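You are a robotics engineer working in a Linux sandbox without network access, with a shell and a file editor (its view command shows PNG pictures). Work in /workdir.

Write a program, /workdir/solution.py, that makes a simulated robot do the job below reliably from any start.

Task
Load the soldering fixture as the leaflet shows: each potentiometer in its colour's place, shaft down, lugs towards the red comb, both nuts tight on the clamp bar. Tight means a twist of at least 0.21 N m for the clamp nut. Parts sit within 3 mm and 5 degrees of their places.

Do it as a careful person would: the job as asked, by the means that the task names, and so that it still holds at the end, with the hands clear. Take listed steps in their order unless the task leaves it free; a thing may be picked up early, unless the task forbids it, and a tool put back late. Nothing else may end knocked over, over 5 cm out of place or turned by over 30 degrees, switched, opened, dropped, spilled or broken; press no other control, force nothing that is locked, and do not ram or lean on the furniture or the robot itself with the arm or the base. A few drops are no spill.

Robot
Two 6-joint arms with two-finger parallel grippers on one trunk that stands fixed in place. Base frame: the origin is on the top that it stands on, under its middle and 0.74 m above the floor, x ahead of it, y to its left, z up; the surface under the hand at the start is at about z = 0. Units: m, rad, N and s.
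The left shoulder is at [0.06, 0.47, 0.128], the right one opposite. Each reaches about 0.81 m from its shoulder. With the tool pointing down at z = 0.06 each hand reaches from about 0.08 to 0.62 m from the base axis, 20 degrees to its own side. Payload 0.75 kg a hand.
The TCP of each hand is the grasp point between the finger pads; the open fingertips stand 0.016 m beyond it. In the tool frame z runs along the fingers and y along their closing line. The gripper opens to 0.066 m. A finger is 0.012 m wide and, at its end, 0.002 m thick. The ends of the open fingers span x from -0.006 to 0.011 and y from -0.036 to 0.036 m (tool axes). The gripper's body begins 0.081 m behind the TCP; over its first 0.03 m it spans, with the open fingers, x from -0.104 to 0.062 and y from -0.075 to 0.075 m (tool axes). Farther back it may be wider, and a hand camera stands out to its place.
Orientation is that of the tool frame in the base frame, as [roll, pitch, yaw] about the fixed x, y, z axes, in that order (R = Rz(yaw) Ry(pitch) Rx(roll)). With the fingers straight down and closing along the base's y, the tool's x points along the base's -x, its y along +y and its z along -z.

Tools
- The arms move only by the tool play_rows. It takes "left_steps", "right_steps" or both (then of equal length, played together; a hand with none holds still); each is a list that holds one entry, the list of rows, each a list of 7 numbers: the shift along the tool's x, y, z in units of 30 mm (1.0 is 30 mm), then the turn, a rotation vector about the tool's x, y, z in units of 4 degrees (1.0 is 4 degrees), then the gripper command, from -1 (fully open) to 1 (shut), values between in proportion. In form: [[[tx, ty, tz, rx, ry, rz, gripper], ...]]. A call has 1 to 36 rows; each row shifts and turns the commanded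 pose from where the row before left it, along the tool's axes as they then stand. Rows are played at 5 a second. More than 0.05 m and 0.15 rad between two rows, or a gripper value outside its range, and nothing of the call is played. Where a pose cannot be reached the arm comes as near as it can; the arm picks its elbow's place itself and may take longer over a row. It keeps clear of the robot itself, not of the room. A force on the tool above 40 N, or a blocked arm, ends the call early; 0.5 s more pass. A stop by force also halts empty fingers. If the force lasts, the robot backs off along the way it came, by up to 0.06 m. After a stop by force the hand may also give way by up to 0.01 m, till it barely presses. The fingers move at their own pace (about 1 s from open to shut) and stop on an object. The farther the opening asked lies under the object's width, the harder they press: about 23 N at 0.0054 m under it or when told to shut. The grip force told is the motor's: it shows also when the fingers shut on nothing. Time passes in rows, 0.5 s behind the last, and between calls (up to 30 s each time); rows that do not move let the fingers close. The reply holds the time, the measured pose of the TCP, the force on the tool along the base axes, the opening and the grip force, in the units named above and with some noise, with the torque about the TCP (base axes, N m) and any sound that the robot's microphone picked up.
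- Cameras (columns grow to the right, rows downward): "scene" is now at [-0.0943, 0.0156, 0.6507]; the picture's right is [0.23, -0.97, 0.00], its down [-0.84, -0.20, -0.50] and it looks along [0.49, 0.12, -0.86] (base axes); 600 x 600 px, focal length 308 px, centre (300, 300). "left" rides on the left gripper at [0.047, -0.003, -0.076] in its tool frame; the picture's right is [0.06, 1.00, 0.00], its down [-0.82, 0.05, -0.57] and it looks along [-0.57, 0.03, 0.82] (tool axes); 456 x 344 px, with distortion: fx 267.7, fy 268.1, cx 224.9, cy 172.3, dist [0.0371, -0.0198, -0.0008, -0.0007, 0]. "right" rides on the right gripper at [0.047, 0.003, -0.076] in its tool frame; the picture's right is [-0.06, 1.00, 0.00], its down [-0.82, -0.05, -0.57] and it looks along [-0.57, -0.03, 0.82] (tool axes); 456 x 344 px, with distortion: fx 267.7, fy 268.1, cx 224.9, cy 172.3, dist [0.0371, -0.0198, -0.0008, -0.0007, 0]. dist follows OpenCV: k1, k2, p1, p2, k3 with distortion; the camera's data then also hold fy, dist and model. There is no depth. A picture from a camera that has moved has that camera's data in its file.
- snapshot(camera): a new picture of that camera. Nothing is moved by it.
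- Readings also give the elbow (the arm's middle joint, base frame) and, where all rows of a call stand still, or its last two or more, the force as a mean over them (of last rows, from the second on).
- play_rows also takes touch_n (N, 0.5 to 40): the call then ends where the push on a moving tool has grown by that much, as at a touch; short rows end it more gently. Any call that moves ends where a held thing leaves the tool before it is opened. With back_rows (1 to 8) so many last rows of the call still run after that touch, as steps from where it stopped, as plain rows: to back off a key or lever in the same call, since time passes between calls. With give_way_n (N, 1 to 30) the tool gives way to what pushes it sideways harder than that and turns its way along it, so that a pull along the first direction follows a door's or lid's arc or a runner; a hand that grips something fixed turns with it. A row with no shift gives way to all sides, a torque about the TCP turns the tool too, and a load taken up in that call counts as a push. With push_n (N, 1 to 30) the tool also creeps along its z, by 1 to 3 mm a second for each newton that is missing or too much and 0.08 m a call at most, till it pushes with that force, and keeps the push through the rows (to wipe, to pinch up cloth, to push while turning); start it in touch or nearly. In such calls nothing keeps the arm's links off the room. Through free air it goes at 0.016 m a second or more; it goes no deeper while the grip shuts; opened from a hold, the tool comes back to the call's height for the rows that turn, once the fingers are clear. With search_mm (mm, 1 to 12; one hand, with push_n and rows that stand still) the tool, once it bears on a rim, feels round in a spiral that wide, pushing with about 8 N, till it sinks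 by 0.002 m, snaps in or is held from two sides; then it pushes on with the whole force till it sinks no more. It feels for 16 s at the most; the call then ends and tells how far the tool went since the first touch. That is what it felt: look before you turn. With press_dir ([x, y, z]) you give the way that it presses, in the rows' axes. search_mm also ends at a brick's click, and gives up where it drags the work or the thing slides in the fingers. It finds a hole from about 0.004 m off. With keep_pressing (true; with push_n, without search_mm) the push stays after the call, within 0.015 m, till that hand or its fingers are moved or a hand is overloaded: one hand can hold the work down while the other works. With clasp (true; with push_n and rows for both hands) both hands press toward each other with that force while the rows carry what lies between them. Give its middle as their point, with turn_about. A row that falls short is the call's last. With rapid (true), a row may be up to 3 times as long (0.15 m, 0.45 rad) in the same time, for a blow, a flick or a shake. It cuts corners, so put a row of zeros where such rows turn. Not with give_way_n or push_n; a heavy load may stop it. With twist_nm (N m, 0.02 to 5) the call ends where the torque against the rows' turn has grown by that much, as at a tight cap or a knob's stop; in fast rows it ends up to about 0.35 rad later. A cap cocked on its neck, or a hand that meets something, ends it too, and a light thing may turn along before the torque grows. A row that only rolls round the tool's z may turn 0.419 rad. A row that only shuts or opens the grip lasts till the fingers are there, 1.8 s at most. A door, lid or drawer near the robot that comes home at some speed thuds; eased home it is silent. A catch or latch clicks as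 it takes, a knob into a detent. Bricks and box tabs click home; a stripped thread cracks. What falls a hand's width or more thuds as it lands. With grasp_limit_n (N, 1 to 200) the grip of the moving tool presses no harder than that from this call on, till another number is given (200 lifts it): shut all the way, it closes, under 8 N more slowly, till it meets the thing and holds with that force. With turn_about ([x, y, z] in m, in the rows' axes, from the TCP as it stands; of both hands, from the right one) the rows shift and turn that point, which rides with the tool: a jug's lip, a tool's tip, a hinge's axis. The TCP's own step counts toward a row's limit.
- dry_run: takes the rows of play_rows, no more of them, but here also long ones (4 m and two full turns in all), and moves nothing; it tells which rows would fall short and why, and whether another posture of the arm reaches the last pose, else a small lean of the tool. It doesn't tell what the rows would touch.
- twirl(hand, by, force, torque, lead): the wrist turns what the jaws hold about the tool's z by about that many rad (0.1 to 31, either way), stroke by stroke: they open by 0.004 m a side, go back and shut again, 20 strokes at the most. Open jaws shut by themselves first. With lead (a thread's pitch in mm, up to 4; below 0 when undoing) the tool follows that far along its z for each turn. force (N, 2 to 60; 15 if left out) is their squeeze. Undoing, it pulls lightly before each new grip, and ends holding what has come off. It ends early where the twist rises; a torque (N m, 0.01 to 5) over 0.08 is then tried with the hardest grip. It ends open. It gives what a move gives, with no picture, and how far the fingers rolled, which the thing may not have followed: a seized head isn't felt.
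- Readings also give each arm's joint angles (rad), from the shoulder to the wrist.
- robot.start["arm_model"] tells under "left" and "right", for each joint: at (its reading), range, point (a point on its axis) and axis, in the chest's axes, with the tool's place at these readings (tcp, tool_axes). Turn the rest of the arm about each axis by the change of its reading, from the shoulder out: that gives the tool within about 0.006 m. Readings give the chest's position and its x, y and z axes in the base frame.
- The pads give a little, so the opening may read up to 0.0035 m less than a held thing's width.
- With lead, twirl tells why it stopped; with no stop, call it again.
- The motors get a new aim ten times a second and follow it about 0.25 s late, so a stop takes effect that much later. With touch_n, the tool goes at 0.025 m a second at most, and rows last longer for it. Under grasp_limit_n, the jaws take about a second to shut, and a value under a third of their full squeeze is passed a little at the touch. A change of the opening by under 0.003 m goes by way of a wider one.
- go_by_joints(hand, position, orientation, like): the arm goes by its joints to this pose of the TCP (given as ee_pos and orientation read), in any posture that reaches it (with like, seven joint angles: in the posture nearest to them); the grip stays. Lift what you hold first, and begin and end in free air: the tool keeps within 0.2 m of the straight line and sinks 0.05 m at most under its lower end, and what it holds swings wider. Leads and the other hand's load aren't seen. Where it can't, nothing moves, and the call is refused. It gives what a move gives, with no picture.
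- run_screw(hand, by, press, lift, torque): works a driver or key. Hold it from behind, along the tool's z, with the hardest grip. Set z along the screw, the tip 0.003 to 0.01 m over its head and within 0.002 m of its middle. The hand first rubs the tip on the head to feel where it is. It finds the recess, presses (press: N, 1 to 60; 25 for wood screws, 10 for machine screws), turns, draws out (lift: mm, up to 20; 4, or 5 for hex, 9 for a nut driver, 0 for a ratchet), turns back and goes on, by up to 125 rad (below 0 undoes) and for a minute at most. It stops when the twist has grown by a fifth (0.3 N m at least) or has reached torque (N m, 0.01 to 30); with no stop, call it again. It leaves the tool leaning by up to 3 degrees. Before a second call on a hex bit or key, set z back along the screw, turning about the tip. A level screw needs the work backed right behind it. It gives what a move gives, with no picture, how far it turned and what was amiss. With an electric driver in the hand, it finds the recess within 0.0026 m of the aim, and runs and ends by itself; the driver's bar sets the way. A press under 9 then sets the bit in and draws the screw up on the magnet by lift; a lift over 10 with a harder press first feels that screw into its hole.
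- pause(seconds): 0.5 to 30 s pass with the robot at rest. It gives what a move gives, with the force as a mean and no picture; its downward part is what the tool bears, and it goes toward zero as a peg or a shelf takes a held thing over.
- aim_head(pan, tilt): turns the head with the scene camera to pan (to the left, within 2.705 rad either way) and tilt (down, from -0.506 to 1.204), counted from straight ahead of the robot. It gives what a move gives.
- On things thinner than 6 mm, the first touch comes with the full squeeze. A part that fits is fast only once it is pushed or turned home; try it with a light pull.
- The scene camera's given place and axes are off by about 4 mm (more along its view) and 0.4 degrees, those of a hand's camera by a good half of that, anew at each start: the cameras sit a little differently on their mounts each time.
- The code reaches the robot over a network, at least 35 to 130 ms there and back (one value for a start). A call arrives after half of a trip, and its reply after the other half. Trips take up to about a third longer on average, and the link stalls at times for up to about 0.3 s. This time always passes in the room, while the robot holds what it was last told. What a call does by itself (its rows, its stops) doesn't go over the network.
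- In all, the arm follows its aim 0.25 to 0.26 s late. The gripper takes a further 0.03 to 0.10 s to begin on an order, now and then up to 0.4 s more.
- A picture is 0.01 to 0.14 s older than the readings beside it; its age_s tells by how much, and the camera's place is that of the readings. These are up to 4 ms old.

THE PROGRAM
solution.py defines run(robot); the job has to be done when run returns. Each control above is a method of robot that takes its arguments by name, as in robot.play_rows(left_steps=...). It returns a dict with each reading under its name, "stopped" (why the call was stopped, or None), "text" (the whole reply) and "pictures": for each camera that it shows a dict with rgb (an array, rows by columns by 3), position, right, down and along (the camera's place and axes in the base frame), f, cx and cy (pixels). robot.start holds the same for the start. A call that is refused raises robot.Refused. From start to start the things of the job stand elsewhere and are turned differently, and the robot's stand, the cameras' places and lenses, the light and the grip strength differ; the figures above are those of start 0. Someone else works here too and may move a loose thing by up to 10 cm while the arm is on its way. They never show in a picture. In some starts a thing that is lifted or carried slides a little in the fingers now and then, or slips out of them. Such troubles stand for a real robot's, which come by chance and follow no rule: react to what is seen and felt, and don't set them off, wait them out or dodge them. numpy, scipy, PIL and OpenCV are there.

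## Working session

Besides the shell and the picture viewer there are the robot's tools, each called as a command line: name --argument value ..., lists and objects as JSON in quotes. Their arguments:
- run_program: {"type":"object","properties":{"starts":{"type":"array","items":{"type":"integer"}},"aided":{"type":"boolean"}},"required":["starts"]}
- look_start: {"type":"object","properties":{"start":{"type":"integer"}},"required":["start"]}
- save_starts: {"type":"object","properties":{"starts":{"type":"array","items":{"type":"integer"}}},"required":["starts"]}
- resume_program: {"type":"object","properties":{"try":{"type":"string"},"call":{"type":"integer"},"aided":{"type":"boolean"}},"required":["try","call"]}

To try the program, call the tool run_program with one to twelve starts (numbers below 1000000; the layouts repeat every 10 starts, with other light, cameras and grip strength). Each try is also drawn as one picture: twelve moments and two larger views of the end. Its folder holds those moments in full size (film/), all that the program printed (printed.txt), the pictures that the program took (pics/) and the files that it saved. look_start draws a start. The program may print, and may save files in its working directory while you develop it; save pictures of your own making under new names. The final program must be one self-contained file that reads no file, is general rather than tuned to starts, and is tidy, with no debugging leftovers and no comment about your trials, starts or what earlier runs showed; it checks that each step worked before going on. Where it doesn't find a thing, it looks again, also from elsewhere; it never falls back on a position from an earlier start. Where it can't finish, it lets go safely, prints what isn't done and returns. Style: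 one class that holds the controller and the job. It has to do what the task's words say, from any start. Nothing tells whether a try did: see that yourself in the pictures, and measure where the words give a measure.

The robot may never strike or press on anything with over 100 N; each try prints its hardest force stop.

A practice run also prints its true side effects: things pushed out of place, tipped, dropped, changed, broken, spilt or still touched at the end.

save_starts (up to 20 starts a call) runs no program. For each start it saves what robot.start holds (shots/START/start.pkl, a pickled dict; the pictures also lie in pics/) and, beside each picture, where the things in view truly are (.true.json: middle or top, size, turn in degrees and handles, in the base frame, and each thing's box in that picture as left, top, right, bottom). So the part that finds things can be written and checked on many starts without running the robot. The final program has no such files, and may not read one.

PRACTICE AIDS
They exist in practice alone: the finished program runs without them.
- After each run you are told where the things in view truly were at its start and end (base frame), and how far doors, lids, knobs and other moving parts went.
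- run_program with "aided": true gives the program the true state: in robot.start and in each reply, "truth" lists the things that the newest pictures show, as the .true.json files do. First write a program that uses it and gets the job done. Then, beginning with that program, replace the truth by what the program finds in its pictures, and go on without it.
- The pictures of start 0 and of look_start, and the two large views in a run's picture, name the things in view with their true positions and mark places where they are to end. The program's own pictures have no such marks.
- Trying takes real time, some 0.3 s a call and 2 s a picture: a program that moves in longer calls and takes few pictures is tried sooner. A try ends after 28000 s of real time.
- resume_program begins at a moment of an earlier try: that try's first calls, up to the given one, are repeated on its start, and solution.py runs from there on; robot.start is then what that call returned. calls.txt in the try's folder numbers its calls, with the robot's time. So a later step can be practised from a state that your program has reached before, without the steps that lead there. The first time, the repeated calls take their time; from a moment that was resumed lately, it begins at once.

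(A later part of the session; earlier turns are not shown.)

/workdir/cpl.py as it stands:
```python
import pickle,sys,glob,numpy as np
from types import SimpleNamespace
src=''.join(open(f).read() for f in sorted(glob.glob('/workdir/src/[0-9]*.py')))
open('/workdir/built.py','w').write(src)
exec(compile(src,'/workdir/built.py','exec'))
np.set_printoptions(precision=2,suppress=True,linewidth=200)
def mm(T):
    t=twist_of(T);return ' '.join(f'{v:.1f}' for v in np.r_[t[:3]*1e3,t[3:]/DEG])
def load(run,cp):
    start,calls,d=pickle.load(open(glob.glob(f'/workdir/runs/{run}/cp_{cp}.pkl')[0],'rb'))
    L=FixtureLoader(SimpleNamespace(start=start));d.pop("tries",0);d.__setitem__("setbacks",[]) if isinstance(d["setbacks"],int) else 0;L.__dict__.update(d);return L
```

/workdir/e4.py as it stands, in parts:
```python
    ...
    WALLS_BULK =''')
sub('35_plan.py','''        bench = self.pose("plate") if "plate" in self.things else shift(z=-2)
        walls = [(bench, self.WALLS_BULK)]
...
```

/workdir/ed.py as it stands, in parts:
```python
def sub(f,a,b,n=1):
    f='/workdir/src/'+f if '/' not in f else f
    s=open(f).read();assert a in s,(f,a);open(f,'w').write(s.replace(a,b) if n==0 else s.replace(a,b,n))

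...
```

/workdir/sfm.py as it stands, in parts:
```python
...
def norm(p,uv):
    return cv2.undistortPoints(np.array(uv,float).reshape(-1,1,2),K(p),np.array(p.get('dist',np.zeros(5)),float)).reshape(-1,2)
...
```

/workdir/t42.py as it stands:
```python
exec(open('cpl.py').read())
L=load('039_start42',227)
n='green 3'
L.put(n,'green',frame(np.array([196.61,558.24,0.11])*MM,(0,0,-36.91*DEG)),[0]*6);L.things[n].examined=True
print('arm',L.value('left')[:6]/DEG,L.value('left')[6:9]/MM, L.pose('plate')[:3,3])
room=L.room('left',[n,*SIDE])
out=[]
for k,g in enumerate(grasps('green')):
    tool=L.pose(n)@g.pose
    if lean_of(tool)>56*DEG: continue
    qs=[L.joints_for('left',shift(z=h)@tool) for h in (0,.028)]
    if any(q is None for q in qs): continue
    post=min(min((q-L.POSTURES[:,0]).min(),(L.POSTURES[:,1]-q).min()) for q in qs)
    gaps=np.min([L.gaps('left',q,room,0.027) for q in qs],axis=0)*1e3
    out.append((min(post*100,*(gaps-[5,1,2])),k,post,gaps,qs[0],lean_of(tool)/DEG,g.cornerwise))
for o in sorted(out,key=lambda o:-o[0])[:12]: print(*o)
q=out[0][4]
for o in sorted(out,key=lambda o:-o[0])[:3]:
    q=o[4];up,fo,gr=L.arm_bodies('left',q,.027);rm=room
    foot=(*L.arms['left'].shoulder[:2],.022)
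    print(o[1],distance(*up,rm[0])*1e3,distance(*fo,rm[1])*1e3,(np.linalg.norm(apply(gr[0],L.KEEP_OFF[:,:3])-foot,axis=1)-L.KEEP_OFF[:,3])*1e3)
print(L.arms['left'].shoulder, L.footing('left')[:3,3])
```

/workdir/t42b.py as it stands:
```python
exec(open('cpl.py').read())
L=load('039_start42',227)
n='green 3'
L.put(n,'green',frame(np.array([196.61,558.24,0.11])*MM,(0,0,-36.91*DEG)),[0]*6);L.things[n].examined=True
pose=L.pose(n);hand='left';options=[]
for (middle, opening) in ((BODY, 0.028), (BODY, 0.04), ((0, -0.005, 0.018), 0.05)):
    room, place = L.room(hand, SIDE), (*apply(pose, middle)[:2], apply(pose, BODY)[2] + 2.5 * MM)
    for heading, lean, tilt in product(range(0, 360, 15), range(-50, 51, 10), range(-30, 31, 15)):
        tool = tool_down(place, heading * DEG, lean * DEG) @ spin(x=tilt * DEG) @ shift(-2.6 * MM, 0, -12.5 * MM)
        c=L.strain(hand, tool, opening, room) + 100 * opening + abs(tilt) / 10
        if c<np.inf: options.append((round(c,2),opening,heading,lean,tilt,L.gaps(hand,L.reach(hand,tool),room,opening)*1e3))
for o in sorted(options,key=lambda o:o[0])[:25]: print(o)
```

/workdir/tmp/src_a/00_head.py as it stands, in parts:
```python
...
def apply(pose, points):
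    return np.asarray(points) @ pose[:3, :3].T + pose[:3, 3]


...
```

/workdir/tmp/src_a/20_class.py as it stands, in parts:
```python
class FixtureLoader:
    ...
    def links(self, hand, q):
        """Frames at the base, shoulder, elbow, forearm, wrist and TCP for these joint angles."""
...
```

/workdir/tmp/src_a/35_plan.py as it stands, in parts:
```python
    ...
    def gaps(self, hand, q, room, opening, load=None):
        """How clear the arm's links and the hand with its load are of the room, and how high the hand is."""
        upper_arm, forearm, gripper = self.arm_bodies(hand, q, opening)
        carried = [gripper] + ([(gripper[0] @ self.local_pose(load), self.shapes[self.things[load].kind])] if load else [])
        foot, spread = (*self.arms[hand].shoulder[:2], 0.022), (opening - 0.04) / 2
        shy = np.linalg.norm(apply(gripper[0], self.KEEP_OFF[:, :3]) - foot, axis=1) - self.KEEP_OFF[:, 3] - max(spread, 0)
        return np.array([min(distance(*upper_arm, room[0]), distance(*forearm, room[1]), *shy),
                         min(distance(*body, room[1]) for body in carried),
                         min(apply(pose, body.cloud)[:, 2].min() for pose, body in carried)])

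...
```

```bash
cd /workdir && cat src/20_class.py src/30_motion.py
```

```text
class FixtureLoader:
    """The controller of both arms and the job."""

    MATCH = 0.55  # the share of an outline that must fit
    TOUCH = 6  # N of upward force that friction alone does not give
    STROKE, EASING = 5.0, 1.5  # rad on a nut: one stroke, and the way back from tight that frees the clamp bar
    TORQUE = 0.42  # N m at the wrist, with its friction and a reserve, on a tight nut
    ARM_SPREAD = np.r_[np.array([0.7, 0.7, 1.0, 3, 3, 3]) * DEG, [7 * MM] * 3, [0.4 * DEG] * 3]
    PLAY_SPREAD = np.r_[[0.6 * MM] * 3, [0.15 * DEG] * 3]
    MOUNT_SPREAD = np.r_[[2.5 * MM] * 3, [0.25 * DEG] * 3]
    SCENE_SPREAD = np.r_[4 * MM, 4 * MM, 7 * MM, [0.45 * DEG] * 3]

    UPPER_ARM_BULK = bulk([((-15, -60, -30), (30, 60, 310)), ((0, -55, 270), (95, 55, 330))], 400)
    FOREARM_BULK = bulk([((-35, -45, -20), (35, 45, 330))], 60)
    TRUNK_BULK = bulk([((-55, -55, 0), (55, 55, 25)), ((-55, -36, 0), (36, 36, 115)),
                       ((-105, -30, 90), (-10, 30, 270)), ((-170, -30, 270), (-70, 30, 480))], 30)
    BASE_BULK = bulk([((-105, -48, 0), (105, 48, 20)), ((-48, -105, 0), (48, 105, 20)), ((-80, -80, 0), (80, 80, 20)),
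                      ((-195, -60, 0), (72, 60, 80)), ((-50, -75, 0), (50, 75, 150))], 15)
    UNKNOWN_POT_BULK = bulk([((-17, -17, 0), (17, 17, 34))])
    LEAFLET_BULK = bulk([((-218, 0, 0), (218, 120, 307))], 12)
    WALLS_BULK = bulk([((-900, -900, 0), (-460, 900, 900)), ((-900, 375, 0), (900, 900, 900))], 2000)
    CLUTTER_BULK = bulk([((-460, 215, 0), (-335, 375, 50)), ((-345, 300, 0), (-225, 375, 50)), ((240, 305, 0), (350, 375, 50)),
                         ((335, 215, 0), (580, 375, 50)), ((450, -130, 0), (900, 140, 14)), ((461, -120, 0), (900, 130, 45)),
                         ((580, 195, 0), (900, 375, 70)), ((580, 230, 0), (900, 375, 270))], 15)

    # Points in the tool frame, and how far the robot itself keeps each from the foot of its arm.
    KEEP_OFF = np.array([(0, 38, -31, 150), (0, -38, -31, 150), (64, 24, -78, 118), (64, -24, -78, 118), (-86, 0, -137, 166)]) * MM

    RISING_LAG = np.array([-2.5, 0, -3.5, -2, -3, -1.5]) * 1e-3
    FALLING_LAG = np.array([2.5, 4, 10.5, 3, 5.5, 3]) * 1e-3
    POSTURES = np.array([(-2.2, 2.2), (-1.2, 1.12), (0.55, 2.95), (-2.0, 2.0), (0.3, 2.08), (-2.92, 2.92)])

    def __init__(self, robot):
        self.robot = robot
        self.shapes = part_shapes()
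        self.random = np.random.default_rng(0)
        self.state, self.covariance, self.slots = np.zeros(0), np.zeros((0, 0)), {}
        self.things, self.count = {}, 0
        self.surface = pot_surface()
        self.arms = {hand: self.new_arm(hand) for hand in SIDE}
        self.set_slot("scene", self.SCENE_SPREAD)
        self.todo, self.uncalibrated = self.steps(), ["right", "left"]
        self.tried, self.setbacks, self.goal = [], [], np.eye(4)

    # ------------------------------------------------------------------ kinematics

    def new_arm(self, hand):
        start = self.robot.start
        model = start["arm_model"][hand]
        signs = np.array([-SIDE[hand], 1, 1, -SIDE[hand], 1, -SIDE[hand]])
        joints = [0, 1, 3, 4, 5, 6]
        self.set_slot(hand, self.ARM_SPREAD)
        self.set_slot(hand + " play", self.PLAY_SPREAD)
        self.set_slot(hand + " mount", self.MOUNT_SPREAD)
        q = signs * np.array(start[hand + "_joint angles"])[joints]
        return SimpleNamespace(
            shoulder=np.add(model["point"][1], start["chest position"]), signs=signs, joints=joints,
            q=q, seen_q=q, aim=q, aim_known=False, rising=np.ones(6, bool), learnt=np.zeros(6),
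            grip=-1.0, opening=start[hand + "_opening"], push=0.0, twist=0.0,
            mount=inverse(self.read_pose(start, hand)) @ self.picture_pose(start["pictures"][hand]))

    @staticmethod
    def read_pose(reply, hand):
        return frame(reply[hand + "_ee_pos"], Rotation.from_euler("xyz", reply[hand + "_orientation"]).as_rotvec())

    def links(self, hand, q):
        """Frames at the base, shoulder, elbow, forearm, wrist and TCP for these joint angles."""
        base = frame(self.arms[hand].shoulder, (0, 0, q[0]))
        shoulder = base @ spin(y=q[1])
        elbow = shoulder @ frame((ELBOW_OFFSET, 0, UPPER_ARM), (0, q[2], 0))
        forearm = elbow @ spin(z=q[3])
        wrist = forearm @ frame((0, 0, FOREARM), (0, q[4], 0))
        return base, shoulder, elbow, forearm, wrist, wrist @ frame((0, 0, WRIST_TO_TCP), (0, 0, q[5]))

    def joint_twists(self, hand, q):
        links = self.links(hand, q)
        axes = np.array([link[:3, axis] for link, axis in zip(links, (2, 1, 1, 2, 1, 2))])
        return np.vstack([np.cross([link[:3, 3] for link in links], axes).T, axes.T])

    def solve(self, hand, pose):
        """Joint angles (elbow up, wrist unflipped) that read as this pose, or None out of reach."""
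        x, y, z = apply(pose, (0, 0, -WRIST_TO_TCP)) - self.arms[hand].shoulder
        upper, bend = np.hypot(UPPER_ARM, ELBOW_OFFSET), np.arctan2(ELBOW_OFFSET, UPPER_ARM)
        cosine = (x * x + y * y + z * z - upper ** 2 - FOREARM ** 2) / (2 * upper * FOREARM)
        if abs(cosine) > 1:
            return None
        fold = np.arccos(cosine)
        base = np.arctan2(y, x)
        shoulder = np.arctan2(np.hypot(x, y), z) - np.arctan2(FOREARM * np.sin(fold), upper + FOREARM * cosine) - bend
        wrist = inverse(spin(z=base) @ spin(y=shoulder + fold + bend)) @ pose
        return np.array([base, shoulder, fold + bend, np.arctan2(wrist[1, 2], wrist[0, 2]),
                         np.arccos(np.clip(wrist[2, 2], -1, 1)), np.arctan2(wrist[2, 1], -wrist[2, 0])])

    def footing(self, hand):
        """How the arm stands off the frame that the pictures are measured in."""
        return frame(self.value(hand)[6:9], self.value(hand)[9:])

    def tool(self, hand, q=None):
        """Where the tool truly is at these readings, as far as is known."""
        error, play = self.value(hand), self.value(hand + " play")
        read = self.links(hand, (self.arms[hand].q if q is None else q) + error[:6])[-1]
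        return self.footing(hand) @ read @ frame(play[:3], play[3:])

    def joints_for(self, hand, pose):
        """The readings at which the tool truly has this pose, or None."""
        error, play = self.value(hand), self.value(hand + " play")
        q = self.solve(hand, inverse(self.footing(hand)) @ pose @ inverse(frame(play[:3], play[3:])))
        return None if q is None else q - error[:6]

    # ------------------------------------------------------------------ what is known

    def value(self, name):
        return self.state[self.slots[name]]

    def set_slot(self, name, spread):
        """Gives the state a fresh, independent block of unknowns."""
        if name not in self.slots:
            self.slots[name] = slice(len(self.state), len(self.state) + len(spread))
            self.state = np.pad(self.state, (0, len(spread)))
            self.covariance = np.pad(self.covariance, (0, len(spread)))
        self.state[self.slots[name]] = 0
        self.covariance[self.slots[name]] = self.covariance[:, self.slots[name]] = 0
        self.loosen(name, spread)

    def loosen(self, name, spread, about=None):
        """Adds uncertainty; for a thing it may be given in the axes of a frame that rides on it."""
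        root = np.diag(spread) if about is None else adjoint(about) * spread
        self.covariance[self.slots[name], self.slots[name]] += root @ root.T

    def put(self, name, kind, pose, spread, hand=None):
        """Notes a thing at a pose, in the room or in a hand's tool frame; spread is in mm and degrees."""
        self.things[name] = SimpleNamespace(kind=kind, anchor=pose, hand=hand, examined=bool(hand), seated=False)
        self.set_slot(name, in_units(spread))

    def forget(self, name):
        gone = self.slots.pop(name)
        keep = np.delete(np.arange(len(self.state)), gone)
        self.state, self.covariance = self.state[keep], self.covariance[np.ix_(keep, keep)]
        self.slots = {key: slot if slot.start < gone.start else slice(slot.start - 6, slot.stop - 6)
                      for key, slot in self.slots.items()}
        del self.things[name]

    def belief(self):
        """A copy of all that is known, to come back to."""
        return self.state.copy(), self.covariance.copy(), dict(self.things)

    def come_back(self, belief):
        self.state, self.covariance, self.things = (part.copy() for part in belief)

    def named(self, *kinds):
        return [name for name, thing in self.things.items() if thing.kind in kinds]

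    def unexamined(self):
        """The potentiometers of which only the place is known."""
        return [name for name in self.named(*COLOURS) if not self.things[name].examined]

    def local_pose(self, name):
        return self.things[name].anchor @ frame(self.value(name)[:3], self.value(name)[3:])

    def pose(self, name):
        hand = self.things[name].hand
        return self.tool(hand) @ self.local_pose(name) if hand else self.local_pose(name)

    def tool_twists(self, hand):
        """How each unknown moves the tool."""
        twists = np.zeros((6, len(self.state)))
        twists[:, self.slots[hand]] = np.hstack([self.joint_twists(hand, self.arms[hand].q + self.value(hand)[:6]),
                                                 np.eye(6)])
        twists[:, self.slots[hand + " play"]] = adjoint(self.tool(hand))
        return twists

    def thing_twists(self, name):
        hand = self.things[name].hand
        twists = self.tool_twists(hand) if hand else np.zeros((6, len(self.state)))
        twists[:, self.slots[name]] = adjoint(self.pose(name))
        return twists

    # ------------------------------------------------------------------ cameras

    @staticmethod
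    def picture_pose(picture):
        axes = np.column_stack([picture["right"], picture["down"], picture["along"]])
        return frame(picture["position"], Rotation.from_matrix(axes).as_rotvec())

    def make_view(self, camera, picture):
        rgb = cv2.GaussianBlur(picture["rgb"].astype(np.float32), (0, 0), 0.5)
        sample = rgb[::4, ::4].reshape(-1, 3)
        grey = np.median(sample[(sample.min(axis=1) > 0.65 * sample.max(axis=1)) & (sample[:, 1] >= np.median(sample))], axis=0)
        view = SimpleNamespace(
            camera=camera, slot="scene" if camera == "scene" else None,
            rgb=rgb * (140 / grey), noise=0.6 if camera == "scene" else 0.3,
            bias=(0.6, 0.6, 0.6) if camera == "scene" else (0.12, 0.12, 0.25),
            given=self.picture_pose(picture), focal=np.array([picture["f"], picture.get("fy", picture["f"])]),
            centre=np.array([picture["cx"], picture["cy"]]), lens=np.array(picture.get("dist", np.zeros(5)), float))
        for hand, arm in self.arms.items():
            kept = np.exp(-np.abs(arm.q - arm.seen_q) @ [2, 2, 2, 1, 1, 1])
            slot = self.slots[hand + " play"]
            self.state[slot] *= kept
            self.covariance[slot] *= kept
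            self.covariance[:, slot] *= kept
            self.loosen(hand + " play", self.PLAY_SPREAD * np.sqrt(1 - kept ** 2))
            arm.seen_q = arm.q
        return view

    def keep(self, view):
        """Lets a hand's picture stay in use after the arm has moved on."""
        view.given, view.slot = self.eye(view), "kept"
        self.set_slot("kept", in_units([1.2, 1.2, 1.2, 0.25, 0.25, 0.25]))

    def eye(self, view):
        """The camera's true pose."""
        if view.slot:
            return view.given @ frame(self.value(view.slot)[:3], self.value(view.slot)[3:])
        return self.tool(view.camera) @ self.mount(view.camera)

    def mount(self, hand):
        error = self.value(hand + " mount")
        return self.arms[hand].mount @ frame(error[:3], error[3:])

    def eye_twists(self, view):
        twists = np.zeros((6, len(self.state))) if view.slot else self.tool_twists(view.camera)
        twists[:, self.slots[view.slot or view.camera + " mount"]] = adjoint(self.eye(view))
        return twists

    @staticmethod
    def pixels(view, points):
        """Pixels of points in the camera's frame."""
        flat = np.clip(points[..., :2] / np.maximum(points[..., 2:], 1e-4), -1.5, 1.5)
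        x, y = flat[..., 0], flat[..., 1]
        k1, k2, p1, p2, _ = view.lens
        r2 = x * x + y * y
        radial = 1 + k1 * r2 + k2 * r2 * r2
        bent = np.stack([x * radial + 2 * p1 * x * y + p2 * (r2 + 2 * x * x),
                         y * radial + 2 * p2 * x * y + p1 * (r2 + 2 * y * y)], axis=-1)
        return bent * view.focal + view.centre

    def on_level(self, view, pixels, height):
        """Where the rays through these pixels meet a level plane."""
        flat = cv2.undistortPoints(((np.reshape(pixels, (-1, 1, 2)) - view.centre) / view.focal), np.eye(3), view.lens)
        eye = self.eye(view)
        rays = np.pad(flat[:, 0], ((0, 0), (0, 1)), constant_values=1) @ eye[:3, :3].T
        return eye[:3, 3] + rays * ((height - eye[2, 3]) / np.minimum(rays[:, 2:], -1e-3))

    def free_pixels(self, view, margin=3):
        """The part of a picture that the camera's own fingers leave free."""
        free = np.ones(view.rgb.shape[:2], np.uint8)
        if view.camera in SIDE:
            to_camera = inverse(self.mount(view.camera))
            for s in (-1, 1):
                corners = np.array([(16.5, 20, -28), (8, 0, 16), (-2.8, 0, 16), (-15, 2, -40)]) * MM
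                corners[:, 1] = s * (corners[:, 1] + self.arms[view.camera].opening / 2)
                outer, near, far, inner = self.pixels(view, apply(to_camera, corners))
                knuckle = near + (outer - near) * 46 / max(outer[1] - near[1], 1)
                outline = [near, far, far + 4 * (inner - far), (228 + s * 500, 700), knuckle + (s * 500, -15), knuckle]
                cv2.fillPoly(free, [np.int32(outline)], 0)
        return cv2.erode(free, np.ones((2 * margin + 1,) * 2, np.uint8), borderValue=0)

    def arm_bodies(self, hand, q=None, opening=None):
        """(pose, bulk) of an arm's upper arm, forearm and gripper."""
        q = self.arms[hand].q if q is None else q
        _, shoulder, elbow, *_ = self.footing(hand) @ self.links(hand, q + self.value(hand)[:6])
        opening = self.arms[hand].opening if opening is None else opening
        return [(shoulder, self.UPPER_ARM_BULK), (elbow, self.FOREARM_BULK),
                (self.tool(hand, q), gripper_bulk(round(opening / MM)))]

    def bodies(self, skip):
        """(pose, bulk) of all that is known but the arms and things named in `skip`."""
        vague = self.unexamined()
        found = [(self.pose(name), self.UNKNOWN_POT_BULK if name in vague else self.shapes[thing.kind])
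                 for name, thing in self.things.items() if name not in skip]
        found += [(np.eye(4), self.TRUNK_BULK)] + [(self.footing(side) @ shift(*arm.shoulder[:2]), self.BASE_BULK)
                                                   for side, arm in self.arms.items()]
        return found + [body for hand in SIDE if hand not in skip for body in self.arm_bodies(hand)]
< truncated lines 274-356 >
...eep[:, 1:-1] > steep[:, 2:])
        fits = cv2.dilate(fits, np.ones((1, 5)))
        score = peak * np.clip(fits, 0, 0.8) * np.exp(-0.25 * (offsets / spread[:, None]) ** 2)
        rows, best = np.arange(len(score)), np.clip(score.argmax(axis=1), 1, len(offsets) - 2)
        before, at, after = (steep[rows, best + k] for k in (-1, 0, 1))
        edge.gap = offsets[best] + 0.25 * np.clip((before - after) / np.minimum(before - 2 * at + after, -1e-6), -1, 1)
        edge.trust = peak[rows, best] * np.clip(fits[rows, best] * 4 - 0.6, 0, 1)
        edge.spread = spread

    def search(self, edges):
        """Moves the state to the best of many draws from its uncertainty, for outlines that may be far off."""
        values, vectors = np.linalg.eigh(self.covariance)
        root = vectors * np.sqrt(np.maximum(values, 0))
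        moves = [edge.rows @ edge.twists @ root for edge in edges]
        _, sizes, basis = np.linalg.svd(np.vstack(moves), full_matrices=False)
        basis = basis[sizes > 0.7 * np.sqrt(sum(map(len, moves)))]
        if not len(basis):
            return
        moves = [move @ basis.T for move in moves]
        scans = [self.scan(edge, int(min(3.5 * np.linalg.norm(move, axis=1).max() + 3, 70))) for edge, move in zip(edges, moves)]
        draws, width = self.random.normal(size=(1500, len(basis))) * 1.2, 1.0
        for _ in range(7):
            score = -0.004 * np.sum(draws ** 2, axis=1)
            for move, (offsets, fits, _) in zip(moves, scans):
                blur = max(0.6 * width * np.sqrt(np.mean(np.sum(move ** 2, 1))), 1)
                thin = slice(None, None, len(move) // 120 + 1)
                field = cv2.GaussianBlur(np.clip(fits[thin], 0, 0.7), (int(3 * blur) * 2 + 1, 1), blur) * max(blur / 3, 1)
                place = np.clip((draws @ move[thin].T - offsets[0]) * 2, 0, len(offsets) - 1).round().astype(int)
                score += field[np.arange(len(field)), place].mean(axis=1) * len(move) / sum(map(len, moves))
            best = draws[np.argsort(-score)[:30]]
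            width *= 0.55
            draws = np.vstack([best, np.repeat(best, 25, axis=0) + self.random.normal(size=(750, len(basis))) * width * 0.6])
        self.state = self.state + root @ (best[0] @ basis)

    def outlines(self, views, names):
        found = [self.outline(view, name) for view in views for name in names if self.in_sight(view, name)]
        return [edge for edge in found if len(edge.pixel) >= 10]

    def in_sight(self, view, name):
        if view.camera == "scene" and self.things[name].kind in COLOURS:
            return False
        points = apply(inverse(self.eye(view)) @ self.pose(name), self.shapes[self.things[name].kind].at[::7])
        pixels = self.pixels(view, points[points[:, 2] > 0.02])
        return np.any(np.all((pixels > 0) & (pixels < view.rgb.shape[1::-1]), axis=1))

    def refine(self, views, names, prior):
        """One robust Kalman update from the outlines; returns the new covariance and each thing's matching share."""
        spread = self.covariance
        edges, posterior = [], spread
        for limit in (4, 3, 1.5, 1):
            edges = self.outlines(views, names)
            for edge in edges:
                self.find_edges(edge, limit)
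            origin = self.state.copy()
            for cut in (2.5, 1.6, 1.0, 1.0):
                information, pull = np.zeros_like(spread), np.zeros(len(prior))
                for edge in edges:
                    edge.miss = edge.gap - edge.rows @ (edge.twists @ (self.state - origin))
                    weight = edge.trust * np.clip(1 - (edge.miss / (cut * (edge.spread + 0.3))) ** 2, 0, 1) ** 2
                    weight /= edge.view.noise ** 2 * (1 + len(weight) / 80)
                    bias = np.column_stack([edge.normal, np.ones(len(weight))]) * edge.view.bias
                    weighted = edge.rows.T * weight
                    weighted -= weighted @ bias @ np.linalg.solve(np.eye(3) + bias.T * weight @ bias, bias.T * weight)
                    information += edge.twists.T @ (weighted @ edge.rows) @ edge.twists
                    pull += edge.twists.T @ (weighted @ (edge.gap + edge.rows @ (edge.twists @ (origin - prior))))
                posterior = np.linalg.solve(np.eye(len(prior)) + spread @ information, spread)
                self.state = prior + posterior @ pull
        self.edges = edges
        return (posterior + posterior.T) / 2, {name: self.share([edge for edge in edges if edge.name == name])
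                                               for name in dict.fromkeys(edge.name for edge in edges)}

    def share(self, edges):
        """The share of one thing's outline that matches; a bar's long edges do not make up for its ends."""
        hits = np.concatenate([(edge.trust > 0.2) & (np.abs(edge.miss) < edge.rough) for edge in edges])
        ends = hits[np.concatenate([edge.crosswise for edge in edges])]
        return min(hits.mean(), ends.mean() + 0.25 if self.things[edges[0].name].kind in BARS and len(ends) > 12 else 1)

    def fit(self, views, names, *searches):
        """Refines the state from these pictures, after a wide search for each group of things in `searches`.

        Returns the matching share of each thing in sight. Things that match badly leave the state as it is.
        """
        prior = self.state.copy()
        for group in searches:
            if edges := self.outlines(views, group):
                self.search(edges)
        covariance, match = self.refine(views, names, prior)
        good = [name for name in match if match[name] >= self.MATCH]
        if not good:
            self.state, covariance = prior, self.covariance
        elif len(good) < len(match):
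            covariance, again = self.refine(views, good, prior)
            match.update(again)
        self.covariance = covariance
        return match

    def fit_fingers(self, view):
        """Finds how the hand's camera sits, from the open fingers."""
        names = [f"finger{s}" for s in (-1, 1)]
        for name, s in zip(names, (-1, 1)):
            self.put(name, name, shift(y=s * self.arms[view.camera].opening / 2), [0.1, 0.1, 0.1, 0.2, 0.2, 0.2], view.camera)
        match = self.fit([view], names, names)
        for name in names:
            self.forget(name)
        return min(match.values(), default=0)

    # ------------------------------------------------------------------ moving

    def note(self, reply):
        """Takes in a reply's readings; the fine TCP position sharpens the coarsely rounded angles."""
        for hand, arm in self.arms.items():
            q = arm.signs * np.array(reply[hand + "_joint angles"])[arm.joints]
            read, tcp, twists = self.read_pose(reply, hand), self.links(hand, q)[-1], self.joint_twists(hand, q)
            rows = np.vstack([12 * (twists[:3] + np.cross(twists[3:].T, tcp[:3, 3]).T), twists[3:], np.eye(6)])
            misses = np.r_[12 * (read - tcp)[:3, 3], turn_of(read @ inverse(tcp)), np.zeros(6)]
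            arm.q = q + np.linalg.lstsq(rows, misses, rcond=None)[0]
            arm.opening, arm.push = reply[hand + "_opening"], reply[hand + "_wrist_force"][2]
            arm.twist = reply[hand + "_wrist_torque"][2]
        return reply

    def play(self, hand, aims):
        """Commands these joint angles, one set a row; a row that would be too long is split. False if rows fell short."""
        arm = self.arms[hand]
        rows, ends, whole = [], [], True
        for aim in aims:
            start = ends[-1] if ends else arm.aim
            step = inverse(self.links(hand, start)[-1]) @ self.links(hand, aim)[-1]
            parts = int(max(np.linalg.norm(step[:3, 3]) / 0.046, np.linalg.norm(turn_of(step)) / 0.14)) + 1
            if np.array_equal(aim[:5], start[:5]):
                parts = int(abs(aim[5] - start[5]) / 0.4) + 1
            for part in range(1, parts + 1):
                before = ends[-1] if ends else arm.aim
                ends.append(start + (aim - start) * part / parts)
                step = inverse(self.links(hand, before)[-1]) @ self.links(hand, ends[-1])[-1]
                rows.append(np.r_[step[:3, 3] / 0.03, turn_of(step) / (4 * DEG), arm.grip].round(9).tolist())
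        for first in range(0, len(rows), 36):
            reply = self.note(self.robot.play_rows(**{hand + "_steps": [rows[first:first + 36]]}))
            arm.aim = ends[first:first + 36][-1]
            if reply["stopped"] or "out of reach" in reply["text"]:
                self.guess_aim(hand)
                whole = False
            if reply["stopped"]:
                raise RuntimeError(f"the {hand} arm stopped: {reply['stopped']}")
        return whole

    def guess_aim(self, hand):
        """Notes that the arm's aim is known only roughly, as after a stop."""
        arm = self.arms[hand]
        arm.aim = arm.q - (self.lag(hand, arm.q, True) + self.lag(hand, arm.q, False)) / 2
        arm.aim_known = False

    def regain_aim(self, hand):
        """Gives the arm an aim that is known exactly, about where it is; for free air."""
        arm = self.arms[hand]
        self.guess_aim(hand)
        pose = self.links(hand, arm.aim)[-1]
        readings = np.zeros(7)
        readings[arm.joints] = arm.signs * arm.aim
        self.note(self.robot.go_by_joints(hand=hand, position=pose[:3, 3].tolist(), like=readings.tolist(),
                                          orientation=Rotation.from_matrix(pose[:3, :3]).as_euler("xyz").tolist()))
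        arm.aim_known = True

    def lag(self, hand, q, rising):
        """How far each joint comes to rest off its aim, by the way that it came; the shoulder's grows with its load."""
        _, shoulder, elbow, _, wrist, tcp = self.links(hand, np.r_[0, q[1:]])
        lever = np.dot((0.3, 0.45, 0.25), [link[0, 3] - shoulder[0, 3] for link in (elbow, wrist, tcp)])
        sag = np.eye(6)[1] * max(lever, 0.08)
        weight = np.array([0, 0.008, 0.014, 0, 0, 0]) * (self.load_of(hand) == "nest")
        return self.arms[hand].learnt + weight + np.where(rising, self.RISING_LAG + 0.015 * sag, self.FALLING_LAG + 0.108 * sag)

    def slack(self, hand):
        """How far each joint's aim has to go before the joint turns back."""
        return self.lag(hand, self.arms[hand].q, False) - self.lag(hand, self.arms[hand].q, True)

    def glide(self, hand, path, touching=False):
        """Drives the joints along a path of one set of angles a row, and learns their lag unless they may touch."""
        arm = self.arms[hand]
        q, aim, rising, slack = arm.q, arm.aim, arm.rising, self.slack(hand)
        aims, moved = [], np.zeros(6, bool)
        for goal in path:
            moving = np.abs(goal - q) > np.where((goal > q) == rising, 1e-4, 0.05 * slack)
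            turning = moving & ((goal > q) != rising)
            rising = rising ^ turning
            if turning.any():
                aim = np.where(turning, q - self.lag(hand, q, rising), aim)
                aims.append(aim)
            q = np.where(moving, goal, q)
            aim = np.where(moving, q - self.lag(hand, q, rising), aim)
            aims.append(aim)
            moved |= moving
        arm.rising = rising
        whole = self.play(hand, aims)
        if not touching and np.linalg.norm((self.tool(hand) - self.tool(hand, q))[:3, 3]) > 0.022:
            raise RuntimeError(f"the {hand} hand did not get where it was sent")
        if whole and not touching and arm.push < self.TOUCH:
            surprise = moved * (arm.q - arm.aim - self.lag(hand, arm.q, rising))
            arm.learnt = arm.learnt + 0.5 * np.clip(surprise, -0.02, 0.02)

    def line(self, hand, pose, pace=0.012, touching=False):
        """Moves the tool straight to a pose nearby."""
        start = self.tool(hand)
        step, turn = (pose - start)[:3, 3], turn_of(inverse(start) @ pose)
        rows = max(np.linalg.norm(step), 0.15 * np.linalg.norm(turn)) / pace
        path = [self.joints_for(hand, shift(*share * step) @ start @ frame(turn=share * turn)) for share in ramp(rows)]
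        if any(q is None for q in path):
            raise RuntimeError(f"the {hand} hand cannot reach along a line")
        self.glide(hand, path, touching)

    def lift(self, hand, height):
        """Raises the arm's aim straight up, wherever it lies, as far as the arm reaches and its links stay clear."""
        arm, room = self.arms[hand], self.room(hand)
        start, least = self.links(hand, arm.aim)[-1], min(self.gaps(hand, arm.aim, room, arm.opening)[0], 6 * MM) - 2 * MM
        aims = (self.solve(hand, shift(z=share * height) @ start) for share in ramp(height / 0.01))
        self.play(hand, takewhile(lambda aim: aim is not None and self.gaps(hand, aim, room, arm.opening)[0] > least, aims))

    def roll(self, hand, angle):
        """Rolls the wrist briskly to this angle of its joint."""
        arm = self.arms[hand]
        arm.rising = np.r_[arm.rising[:5], angle > arm.aim[5]]
        self.play(hand, [np.r_[arm.aim[:5], angle]])

    def grip(self, hand, opening):
        """Opens the fingers so far, or shuts them for an opening of zero."""
        arm = self.arms[hand]
        arm.grip = 1 - 2 * opening / FULL_OPENING
        self.play(hand, [arm.aim])

    def rates(self, hand, key):
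        """How each joint moves a frame that rides on the tool, in that frame's axes."""
        to_key = inverse(self.tool(hand) @ key) @ self.footing(hand)
        return adjoint(to_key) @ self.joint_twists(hand, self.arms[hand].q + self.value(hand)[:6])

    def correction(self, hand, key, goal, tolerance):
        """Joint steps that bring a frame on the tool to a goal. A joint stays if moving it would blur more than
        it mends, as after a turn back."""
        arm, slack, scale = self.arms[hand], self.slack(hand), in_units(tolerance)
        rows = self.rates(hand, key) / scale[:, None]
        wanted = twist_of(inverse(self.tool(hand) @ key) @ goal) / scale
        options = []
        for used in map(np.array, product((False, True), repeat=6)):
            step = np.zeros(6)
            step[used] = np.linalg.lstsq(rows[:, used], wanted, rcond=None)[0]
            blur = used * np.where((step > 0) == arm.rising, 8e-4, 1.2e-3 + 0.06 * slack)
            options.append((np.sum((wanted - rows @ step) ** 2) + np.sum((rows * blur) ** 2) + used.any(), step))
        return min(options, key=lambda option: option[0])[1]

    def settle(self, hand, key, goal, tolerance):
        """Nudges the joints till a frame on the tool is about at a goal. Returns how far off it stays."""
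        for count in range(10):
            step, miss = self.correction(hand, key, goal, tolerance), np.linalg.norm((self.tool(hand) @ key - goal)[:3, 3])
            if not step.any() or self.arms[hand].push > 2 * self.TOUCH or miss < (count - 3) * 0.9 * MM or count == 9:
                return miss
            self.glide(hand, [self.arms[hand].q + step])
```

```bash
cd /workdir && cat src/40_look.py src/60_job.py
```

```text
    # ------------------------------------------------------------------ looking

    def view(self, camera):
        return self.make_view(camera, self.robot.snapshot(camera=camera)["pictures"][camera])

    def look(self, views, name=None):
        """Fits everything known to these pictures, with a wider search for one thing."""
        names = [each for each in self.things if each not in ("leaflet", *self.unexamined())]
        large = [each for each in self.named("plate", "rack", *BARS) if each != name and not self.things[each].hand]
        match = self.fit(views, names, large, [name] if name else [])
        if name in match and self.things[name].kind in COLOURS and self.best_twin(name, self.pot_judge(views, name))[1] > 0.25:
            match[name] = 0
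        return match

    def face(self, hand, point, span, headings=range(0, 360, 30), leans=(0, 15, -15, 30, -30, 45), skip=(), anew=False):
        """Brings a hand's camera to see a point from a distance, in the open part of its picture; `anew`: from another side."""
        mount, options, room = self.mount(hand), [], self.room(hand)
        sight = mount[:3, 3] + span * np.array([-np.sin(17 * DEG), 0, np.cos(17 * DEG)])
        side = unit((self.tool(hand) @ mount)[:3, 3] - point)
        for heading, lean, farther in product(headings, leans, (0, 0.035, 0.08)):
            pose = tool_down(point, heading * DEG, lean * DEG) @ shift(*-sight * (1 + farther / span))
            if (q := self.reach(hand, pose)) is not None:
                change = np.arccos(min(side @ unit((pose @ mount)[:3, 3] - point), 1))
                cost = self.rows_between(hand, self.arms[hand].q, q) + abs(lean - leans[0]) / 2 + farther / 0.003
                cost += 200 * self.hidden((pose @ mount)[:3, 3], np.array([point]), [hand, *skip])[0]
                options.append((cost + 2 * anew * max(32 - change / DEG, 0) + 5 * self.whim(pose), q, pose))
        for _, q, pose in sorted(options, key=lambda option: option[0]):
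            if np.all(self.gaps(hand, q, room, FULL_OPENING) > (0.012, 0.02, 0.05)):
                return self.travel(hand, pose, FULL_OPENING)
        raise RuntimeError(f"the {hand} camera has no clear view")

    def calibrate(self, hand):
        """Looks at the bench in several postures, so that the arm's errors become known."""
        plate = self.pose("plate")
        if hand == "left":
            plans = [((-170, -25), 0.3, 0, 0), ((-160, -25), 0.22, -90, 15), ((-160, -25), 0.19, 60, -15), ((150, -25), 0.2, -60, 20)]
        else:
            plans = [((230, -50), 0.3, 60, 0), ((170, -30), 0.22, 90, 20), ((270, -60), 0.2, 0, -10), ((250, -90), 0.2, 160, 0)]
        self.park(self.other(hand))
        good = 0
        for place, span, heading, lean in plans:
            self.face(hand, apply(plate, np.array([*place, 30]) * MM), span, [heading + turn for turn in (0, 30, -30, 60, -60)],
                      [lean + more for more in (0, 15, -15, 30)], self.named(*COLOURS, "nut"))
            view = self.view(hand)
            large = self.named("plate", "rack", *BARS)
            good += max(self.fit([view], large + self.named("nut"), large).values(), default=0) > 0.7
        if good < 2:
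            raise RuntimeError(f"the {hand} camera's pictures do not fit the bench")

    def survey(self):
        """Looks over the bench from the head: notes the parts that are new or have moved, forgets those gone."""
        view = self.view("scene")
        match = self.look([view])
        for kind in reversed(BARS):
            if kind not in self.things or not self.things[kind].seated:
                self.find_block(view, kind, match.get(kind, 0))
        for name in self.named("nut"):
            if not self.things[name].seated and match.get(name, 0) < 0.7:
                self.forget(name)
        step = self.open_step()
        if step and step.kind == "nut" and not step.part:
            self.start_nut(self.new_name("nut"), step)
            if self.fit([view], [step.part]).get(step.part, 0) < 0.7:
                self.drop_nut(step)
        self.spot_pots(view)
        self.spot_nuts(view)

    def seek(self, kind):
        """Looks for a missing part from the head, then with the hands' cameras all over the bench."""
        self.park_both()
        self.survey()
        for x, y in ((0, -40), (-170, 60), (-300, 0), (-170, -150), (0, -200), (40, 110), (200, -180), (220, 60), (350, -100)):
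            if self.loose(kind):
                return
            hand = "left" if x < 100 else "right"
            self.park(self.other(hand))
            try:
                self.face(hand, apply(self.pose("plate"), (x * MM, y * MM, 0.02)), 0.27, skip=list(self.things))
            except RuntimeError as trouble:
                print("trouble:", trouble)
                continue
            view = self.view(hand)
            self.look([view])
            if kind in BARS:
                self.find_block(view, kind)
            self.spot_pots(view)
            self.spot_nuts(view)
        if not self.loose(kind):
            raise RuntimeError(f"no loose {kind} part is in sight")

    def examine(self, name):
        """Finds how a potentiometer stands, from two sides close by."""
        hand = "left" if self.radius("left", self.pose(name)) < 0.62 else "right"
        self.park(self.other(hand))
        self.things[name].examined, views = False, []
        while name in self.things and len(views) < 2:
            for view in views:
                self.keep(view)
            self.face(hand, apply(self.pose(name), BODY), 0.145, skip=self.named(*COLOURS), anew=bool(views))
            views.append(self.view(hand))
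            self.look(views[-1:])
            self.spot_pots(views[-1])
        if name not in self.things or not self.identify(views, name):
            if name in self.things:
                self.forget(name)
            raise RuntimeError("a potentiometer was not where it had been seen")

    # ------------------------------------------------------------------ the job

    @staticmethod
    def steps():
        """The leaflet's steps: the part, what it sits on and how, the height at which it enters, the tool's most lean."""
        def step(label, kind, base, place, rise, yaws=(0,), lean=30):
            seats = [frame(np.multiply(place, MM), (0, 0, yaw * DEG)) for yaw in yaws]
            return SimpleNamespace(label=label, kind=kind, base=base, seats=seats, rise=rise * MM, lean=lean,
                                   part=None, seat=None, turned=0, done=False)
        clamp_seat, stud = NEST_TOP + POT_TOP - SHAFT, STUD_TOP - PLATE_TOP
        nut_seat = clamp_seat + CLAMP_TOP
        listed = [step("the nest bar", "nest", "plate", (0, 0, PLATE_TOP), stud),
                  step("the comb", "comb", "plate", (0, PIN_Y, PLATE_TOP), PIN_TOP - PLATE_TOP, (0, 180))]
        listed += [step(f"the {colour} potentiometer for place {k + 1}", colour, "nest", (x, 0, NEST_TOP - SHAFT), SHAFT, lean=50)
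                   for colour in COLOURS for k, x in enumerate(PLACES_X) if PLACE_COLOURS[k] == colour]
        listed.append(step("the clamp bar", "clamp", "nest", (0, 0, clamp_seat), stud - clamp_seat, (0, 180)))
        left, right = (step(f"the {side} nut", "nut", "nest", (-s * STUD_X, 0, nut_seat), stud - nut_seat, range(0, 360, 90), 0)
                       for side, s in SIDE.items())
        return listed + [left, right, SimpleNamespace(label="tightening the nuts", kind="twist", nuts=(right, left), done=False)]

    def open_step(self):
        return next((step for step in self.todo if not step.done), None)

    def find_fixture(self):
        """Finds the fixture and all about it, if need be with the arms out of the way and the head turned."""
        start = self.note(self.robot.start)
        for hand in SIDE:
            self.fit_fingers(self.make_view(hand, start["pictures"][hand]))
        view = self.make_view("scene", start["pictures"]["scene"])
        gazes = [(0.25, 0.85), (-0.15, 1.05), (0.65, 1.05), (0.25, 1.05)]
        while not self.find_block(view, "plate"):
            if not gazes:
                raise RuntimeError("the fixture's plate is not in sight")
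            self.park_both()
            pan, tilt = gazes.pop()
            self.note(self.robot.aim_head(pan=pan, tilt=tilt))
            view = self.view("scene")
        self.put("plate", "plate", self.pose("plate"), [0] * 6)
        self.find_leaflet(view)
        self.find_block(view, "rack")
        self.park_both()
        self.survey()

    def loose(self, *kinds):
        return [name for name in self.named(*kinds) if not self.things[name].seated]

    def tries(self, name):
        """How often a part has been gone for where it lies."""
        return sum(np.linalg.norm(place - self.pose(name)[:2, 3]) < 0.03 for place in self.tried)

    def choose(self, kind):
        """The loose part of a kind to take next: one that lies on the fixture, else one little tried and near."""
        if not self.loose(kind):
            self.seek(kind)
        name = min(self.loose(kind), key=lambda name: (self.tries(name) - 2 * self.on_fixture(name),
                                                       np.linalg.norm((self.pose(name) - self.tool("left"))[:2, 3])))
        self.tried.append(self.pose(name)[:2, 3])
        return name

    def fetch(self, step):
        """Takes up a part for a step, by way of the table if it must be turned over or handed across."""
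        name = None
        for _ in range(10):
            if name not in self.things:
                name = self.choose(step.kind)
            if name in self.unexamined():
                self.examine(name)
            if move := self.plan(name, step):
                self.pick(move.hand, name, move.grasp)
                if move.spot is None:
                    return name, move.seat
                self.put_down(name, move.spot)
            elif not (other := self.blocker(name, step)):
                self.grab(name)
            elif other in self.unexamined():
                self.examine(other)
            elif self.things[other].kind == step.kind and not self.tries(other):
                name = other
            else:
                self.move_aside(other)
        raise RuntimeError(f"{step.label} does not come to hand")

    def adopt(self, step):
        """Takes a loose part that a close look shows to sit on this step's seat as loaded."""
        for name in self.loose(step.kind):
            if name in self.things and self.on_fixture(name):
                if name in BARS:
                    self.loosen(name, in_units([1.5, 1.5, 3, 3, 1, 0.5]))
                    self.look_along(name)
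                else:
                    self.examine(name)
                for seat in step.seats:
                    if self.sits(name, step, seat):
                        self.note_seated(name, step, seat)
                        return True
        return False

    def load(self, step):
        """Does one step, or what is left of it."""
        if step.kind == "nut" and step.part:
            self.visit_nut(step)
        elif step.kind == "nut" or not self.adopt(step):
            name, seat = self.fetch(step)
            self.insert(name, step, seat)
            if step.kind == "nut":
                self.start_nut(name, step)
                self.grip("left", self.wide(name))
            else:
                self.seat(name, step, seat)
        if step.kind == "nut":
            self.run_down(step)
        step.done = True

    def look_along(self, name=None):
        """Looks along the fixture from close by; returns each thing's best matching share."""
        self.park("right")
        best = Counter()
        for x in (-95, 0, 95):
            self.face("left", apply(self.pose("plate"), (x * MM, 0, 0.04)), 0.16, (0, -30, 30, -60), skip=list(self.things))
            best |= self.look([self.view("left")], name)
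        return best

    def inspect(self, *kinds):
        """The steps of these kinds whose parts, seen from close by, do not sit right."""
        steps = [step for step in self.todo if step.kind in kinds]
        for step in steps:
            self.note_seated(step.part, step, step.seat)
        best = self.look_along()
        return [step for step in steps if best[step.part] < self.MATCH or not self.sits(step.part, step, step.seat)]

    def on_fixture(self, name):
        x, y, _ = apply(inverse(self.pose("plate")) @ self.pose(name), self.shapes[self.things[name].kind].cloud).T / MM
        return np.any((np.abs(x) < 158) & (-76 < y) & (y < 22))

    def clear_fixture(self, step):
        """Takes loose parts that have come to lie on the fixture, and that this step has no use for, to the table."""
        for name in self.loose(*set(WIDTH) - {step.kind}):
            if name in self.things and self.on_fixture(name):
                self.move_aside(name)

    def free_hand(self, hand):
        """After a trouble: opens an empty hand, sets down what a hand still holds, and lifts it clear."""
        arm, name = self.arms[hand], self.load_of(hand)
        if name and arm.opening < 5 * MM:
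            self.forget(name)
        elif name:
            self.set_aside(name)
        if arm.grip > 0.99:
            self.grip(hand, max(arm.opening + 0.008, 0.025))
        if (low := 0.11 - self.tool(hand)[2, 3]) > 0:
            self.lift(hand, low)

    def recover(self):
        """Frees both hands and looks over the bench anew."""
        self.note(self.robot.pause(seconds=1))
        for hand in SIDE:
            self.free_hand(hand)
        self.park_both()
        self.survey()

    def advance(self):
        """Does the next thing that is open."""
        step = self.open_step()
        if self.uncalibrated:
            self.calibrate(self.uncalibrated[0])
            self.uncalibrated.pop(0)
        elif step.kind == "twist":
            self.tighten_both(step.nuts)
            step.done = True
        elif step.kind == "clamp" and (wrong := self.inspect(*COLOURS)):
            for step in wrong:
                self.unseat(step)
            raise RuntimeError(f"{step.label} does not sit right")
        else:
            self.clear_fixture(step)
            self.load(step)

    def work(self):
        """The whole job. A trouble is met by freeing the hands, looking again and going on from what is found."""
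        troubles, upset = defaultdict(list), False
        self.find_fixture()
        while self.open_step() and len(self.setbacks) < 10:
            try:
                if upset:
                    self.recover()
                upset = False
                self.advance()
            except (RuntimeError, self.robot.Refused) as trouble:
                print("trouble:", trouble)
                troubles[sum(step.done for step in self.todo)].append(self.goal)
                upset = True
            self.setbacks = troubles[sum(step.done for step in self.todo)]
        if not self.open_step():
            for step in self.inspect("clamp", "nut"):
                step.done = False

    def finish(self):
        """Leaves the hands empty and clear, and tells what is not done."""
        for action, hand in product((self.free_hand, self.park), ("right", "left")):
            try:
                action(hand)
            except (RuntimeError, self.robot.Refused) as trouble:
                print("trouble:", trouble)
        undone = dict.fromkeys(step.label for step in self.todo if not step.done)
        print("Not done: " + ", ".join(undone) if undone else "The fixture is loaded and both nuts are tight.")


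def run(robot):
    loader = FixtureLoader(robot)
    try:
        loader.work()
    except (RuntimeError, robot.Refused) as trouble:
        print("trouble:", trouble)
    loader.finish()
```

```bash
cd /workdir && python t42.py
```

```text
arm [-0.01 -0.41 -0.16  0.22  0.04  4.  ] [-5.19  8.91 -3.74] [0.29 0.14 0.  ]
-4.885025441955011 160 0.0328803374727058 [ 0.11 10.62 23.54] [-0.07  0.14  2.39  0.43  1.41 -2.89] 50.0 False
-5.61426374709625 8 0.5045785765302897 [-0.61  3.55 23.63] [-0.02  0.02  2.45  0.4   1.3   0.33] 40.00000000000001 False
-5.866706784198923 169 0.07011626686883554 [-0.87  5.98 23.56] [-0.04  0.07  2.42  0.42  1.36 -2.85] 45.00000000000001 False
-6.712948886164897 26 0.5341122881833984 [ 0.34 -5.71 18.33] [-0.05  0.09  2.42  0.41  1.35  0.28] 44.999999999999986 False
-6.961707185832134 159 0.11309342307345416 [-1.96  1.15 23.63] [-0.01  0.    2.45  0.4   1.31 -2.81] 40.000000000000014 False
-7.84335257829485 9 0.44547533935765715 [-2.84 -6.21 23.9 ] [ 0.06 -0.12  2.5   0.35  1.19  0.43] 29.99999999999998 False
-12.594492526396397 7 0.5633572935659981 [  1.16 -11.59   6.16] [-0.07  0.16  2.39  0.43  1.4   0.25] 49.999999999999986 False
-14.174172573497067 158 0.22186984012320154 [ -4.46 -13.17  23.9 ] [ 0.07 -0.13  2.51  0.35  1.2  -2.7 ] 29.99999999999999 False
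-15.646730493664796 219 0.18095490929401326 [-10.65 -14.38  25.06] [ 0.39 -0.59  2.77  0.11  0.83  2.46] 9.999999999999975 False
-17.361911486207305 10 0.3879092016810963 [ -5.45 -16.36  24.4 ] [ 0.17 -0.25  2.56  0.28  1.09  0.58] 19.999999999999993 False
-18.188005624606813 218 0.1752505289370454 [-13.19 -14.73  22.1 ] [ 0.39 -0.58  2.77  0.11  0.81  2.46] 9.999999999999975 False
-19.22650953147464 220 0.17196372528689663 [-14.23 -14.38  21.06] [ 0.39 -0.58  2.78  0.11  0.8   2.46] 9.999999999999975 False
160 30.0 30.0 [  0.11  63.82  93.04 125.27  91.39]
8 30.0 30.0 [ 63.3   -0.61 104.59  68.83 110.66]
169 30.0 30.0 [ -0.87  63.13  92.96 125.2   88.16]
[0.06 0.47 0.13] [-0.01  0.01 -0.  ]
```

```bash
cd /workdir && python - <<'E'
from ed import *
sub('35_plan.py','''        foot, spread = (*self.arms[hand].shoulder[:2], 0.022), (opening - 0.04) / 2
        shy = np.linalg.norm(apply(gripper[0], self.KEEP_OFF[:, :3]) - foot, axis=1) - self.KEEP_OFF[:, 3] - max(spread, 0)
''','''        foot, spread = (*self.arms[hand].shoulder[:2], 0.022), np.maximum((opening - 0.04) / 2, [-0.0065] * 2 + [0] * 3)
        shy = np.linalg.norm(apply(self.links(hand, q)[-1], self.KEEP_OFF[:, :3]) - foot, axis=1) - self.KEEP_OFF[:, 3] - spread
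''')
E
python t42.py | head -8; python t42b.py | head -12
```

```text
arm [-0.01 -0.41 -0.16  0.22  0.04  4.  ] [-5.19  8.91 -3.74] [0.29 0.14 0.  ]
3.9814228162343674 169 0.07011626686883554 [ 8.98  5.98 23.56] [-0.04  0.07  2.42  0.42  1.36 -2.85] 45.00000000000001 False
3.28803374727058 160 0.0328803374727058 [ 9.99 10.62 23.54] [-0.07  0.14  2.39  0.43  1.41 -2.89] 50.0 False
2.552091299809379 8 0.5045785765302897 [ 9.61  3.55 23.63] [-0.02  0.02  2.45  0.4   1.3   0.33] 40.00000000000001 False
0.15376657253507542 159 0.11309342307345416 [ 7.84  1.15 23.63] [-0.01  0.    2.45  0.4   1.31 -2.81] 40.000000000000014 False
-6.712948886164897 26 0.5341122881833984 [10.58 -5.71 18.33] [-0.05  0.09  2.42  0.41  1.35  0.28] 44.999999999999986 False
-7.212518919520349 9 0.44547533935765715 [ 7.29 -6.21 23.9 ] [ 0.06 -0.12  2.5   0.35  1.19  0.43] 29.99999999999998 False
-12.594492526396397 7 0.5633572935659981 [ 11.42 -11.59   6.16] [-0.07  0.16  2.39  0.43  1.4   0.25] 49.999999999999986 False
(np.float64(9.15), 0.04, 225, 0, 30, array([16.98,  6.18, 13.97]))
(np.float64(10.48), 0.05, 30, 0, -30, array([14.93,  6.51, 11.47]))
(np.float64(10.72), 0.028, 225, 0, 30, array([22.98,  2.01, 16.97]))
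(np.float64(10.95), 0.04, 210, 0, 30, array([ 8.97,  6.66, 13.97]))
(np.float64(11.28), 0.04, 30, 0, -30, array([23.54,  2.52, 13.97]))
(np.float64(11.31), 0.05, 210, 10, 30, array([18.13,  3.82, 10.65]))
(np.float64(11.38), 0.04, 225, -10, 30, array([ 7.62,  8.69, 13.11]))
(np.float64(11.53), 0.028, 225, -10, 30, array([11.98,  2.69, 16.07]))
(np.float64(11.62), 0.04, 240, -10, 30, array([ 6.5 ,  6.16, 13.11]))
(np.float64(11.8), 0.05, 15, -20, -30, array([11.93,  7.23, 10.38]))
(np.float64(11.84), 0.04, 30, 10, -30, array([ 5.19,  7.09, 13.11]))
(np.float64(11.88), 0.05, 15, -10, -30, array([ 9.3 ,  7.69, 10.65]))
```

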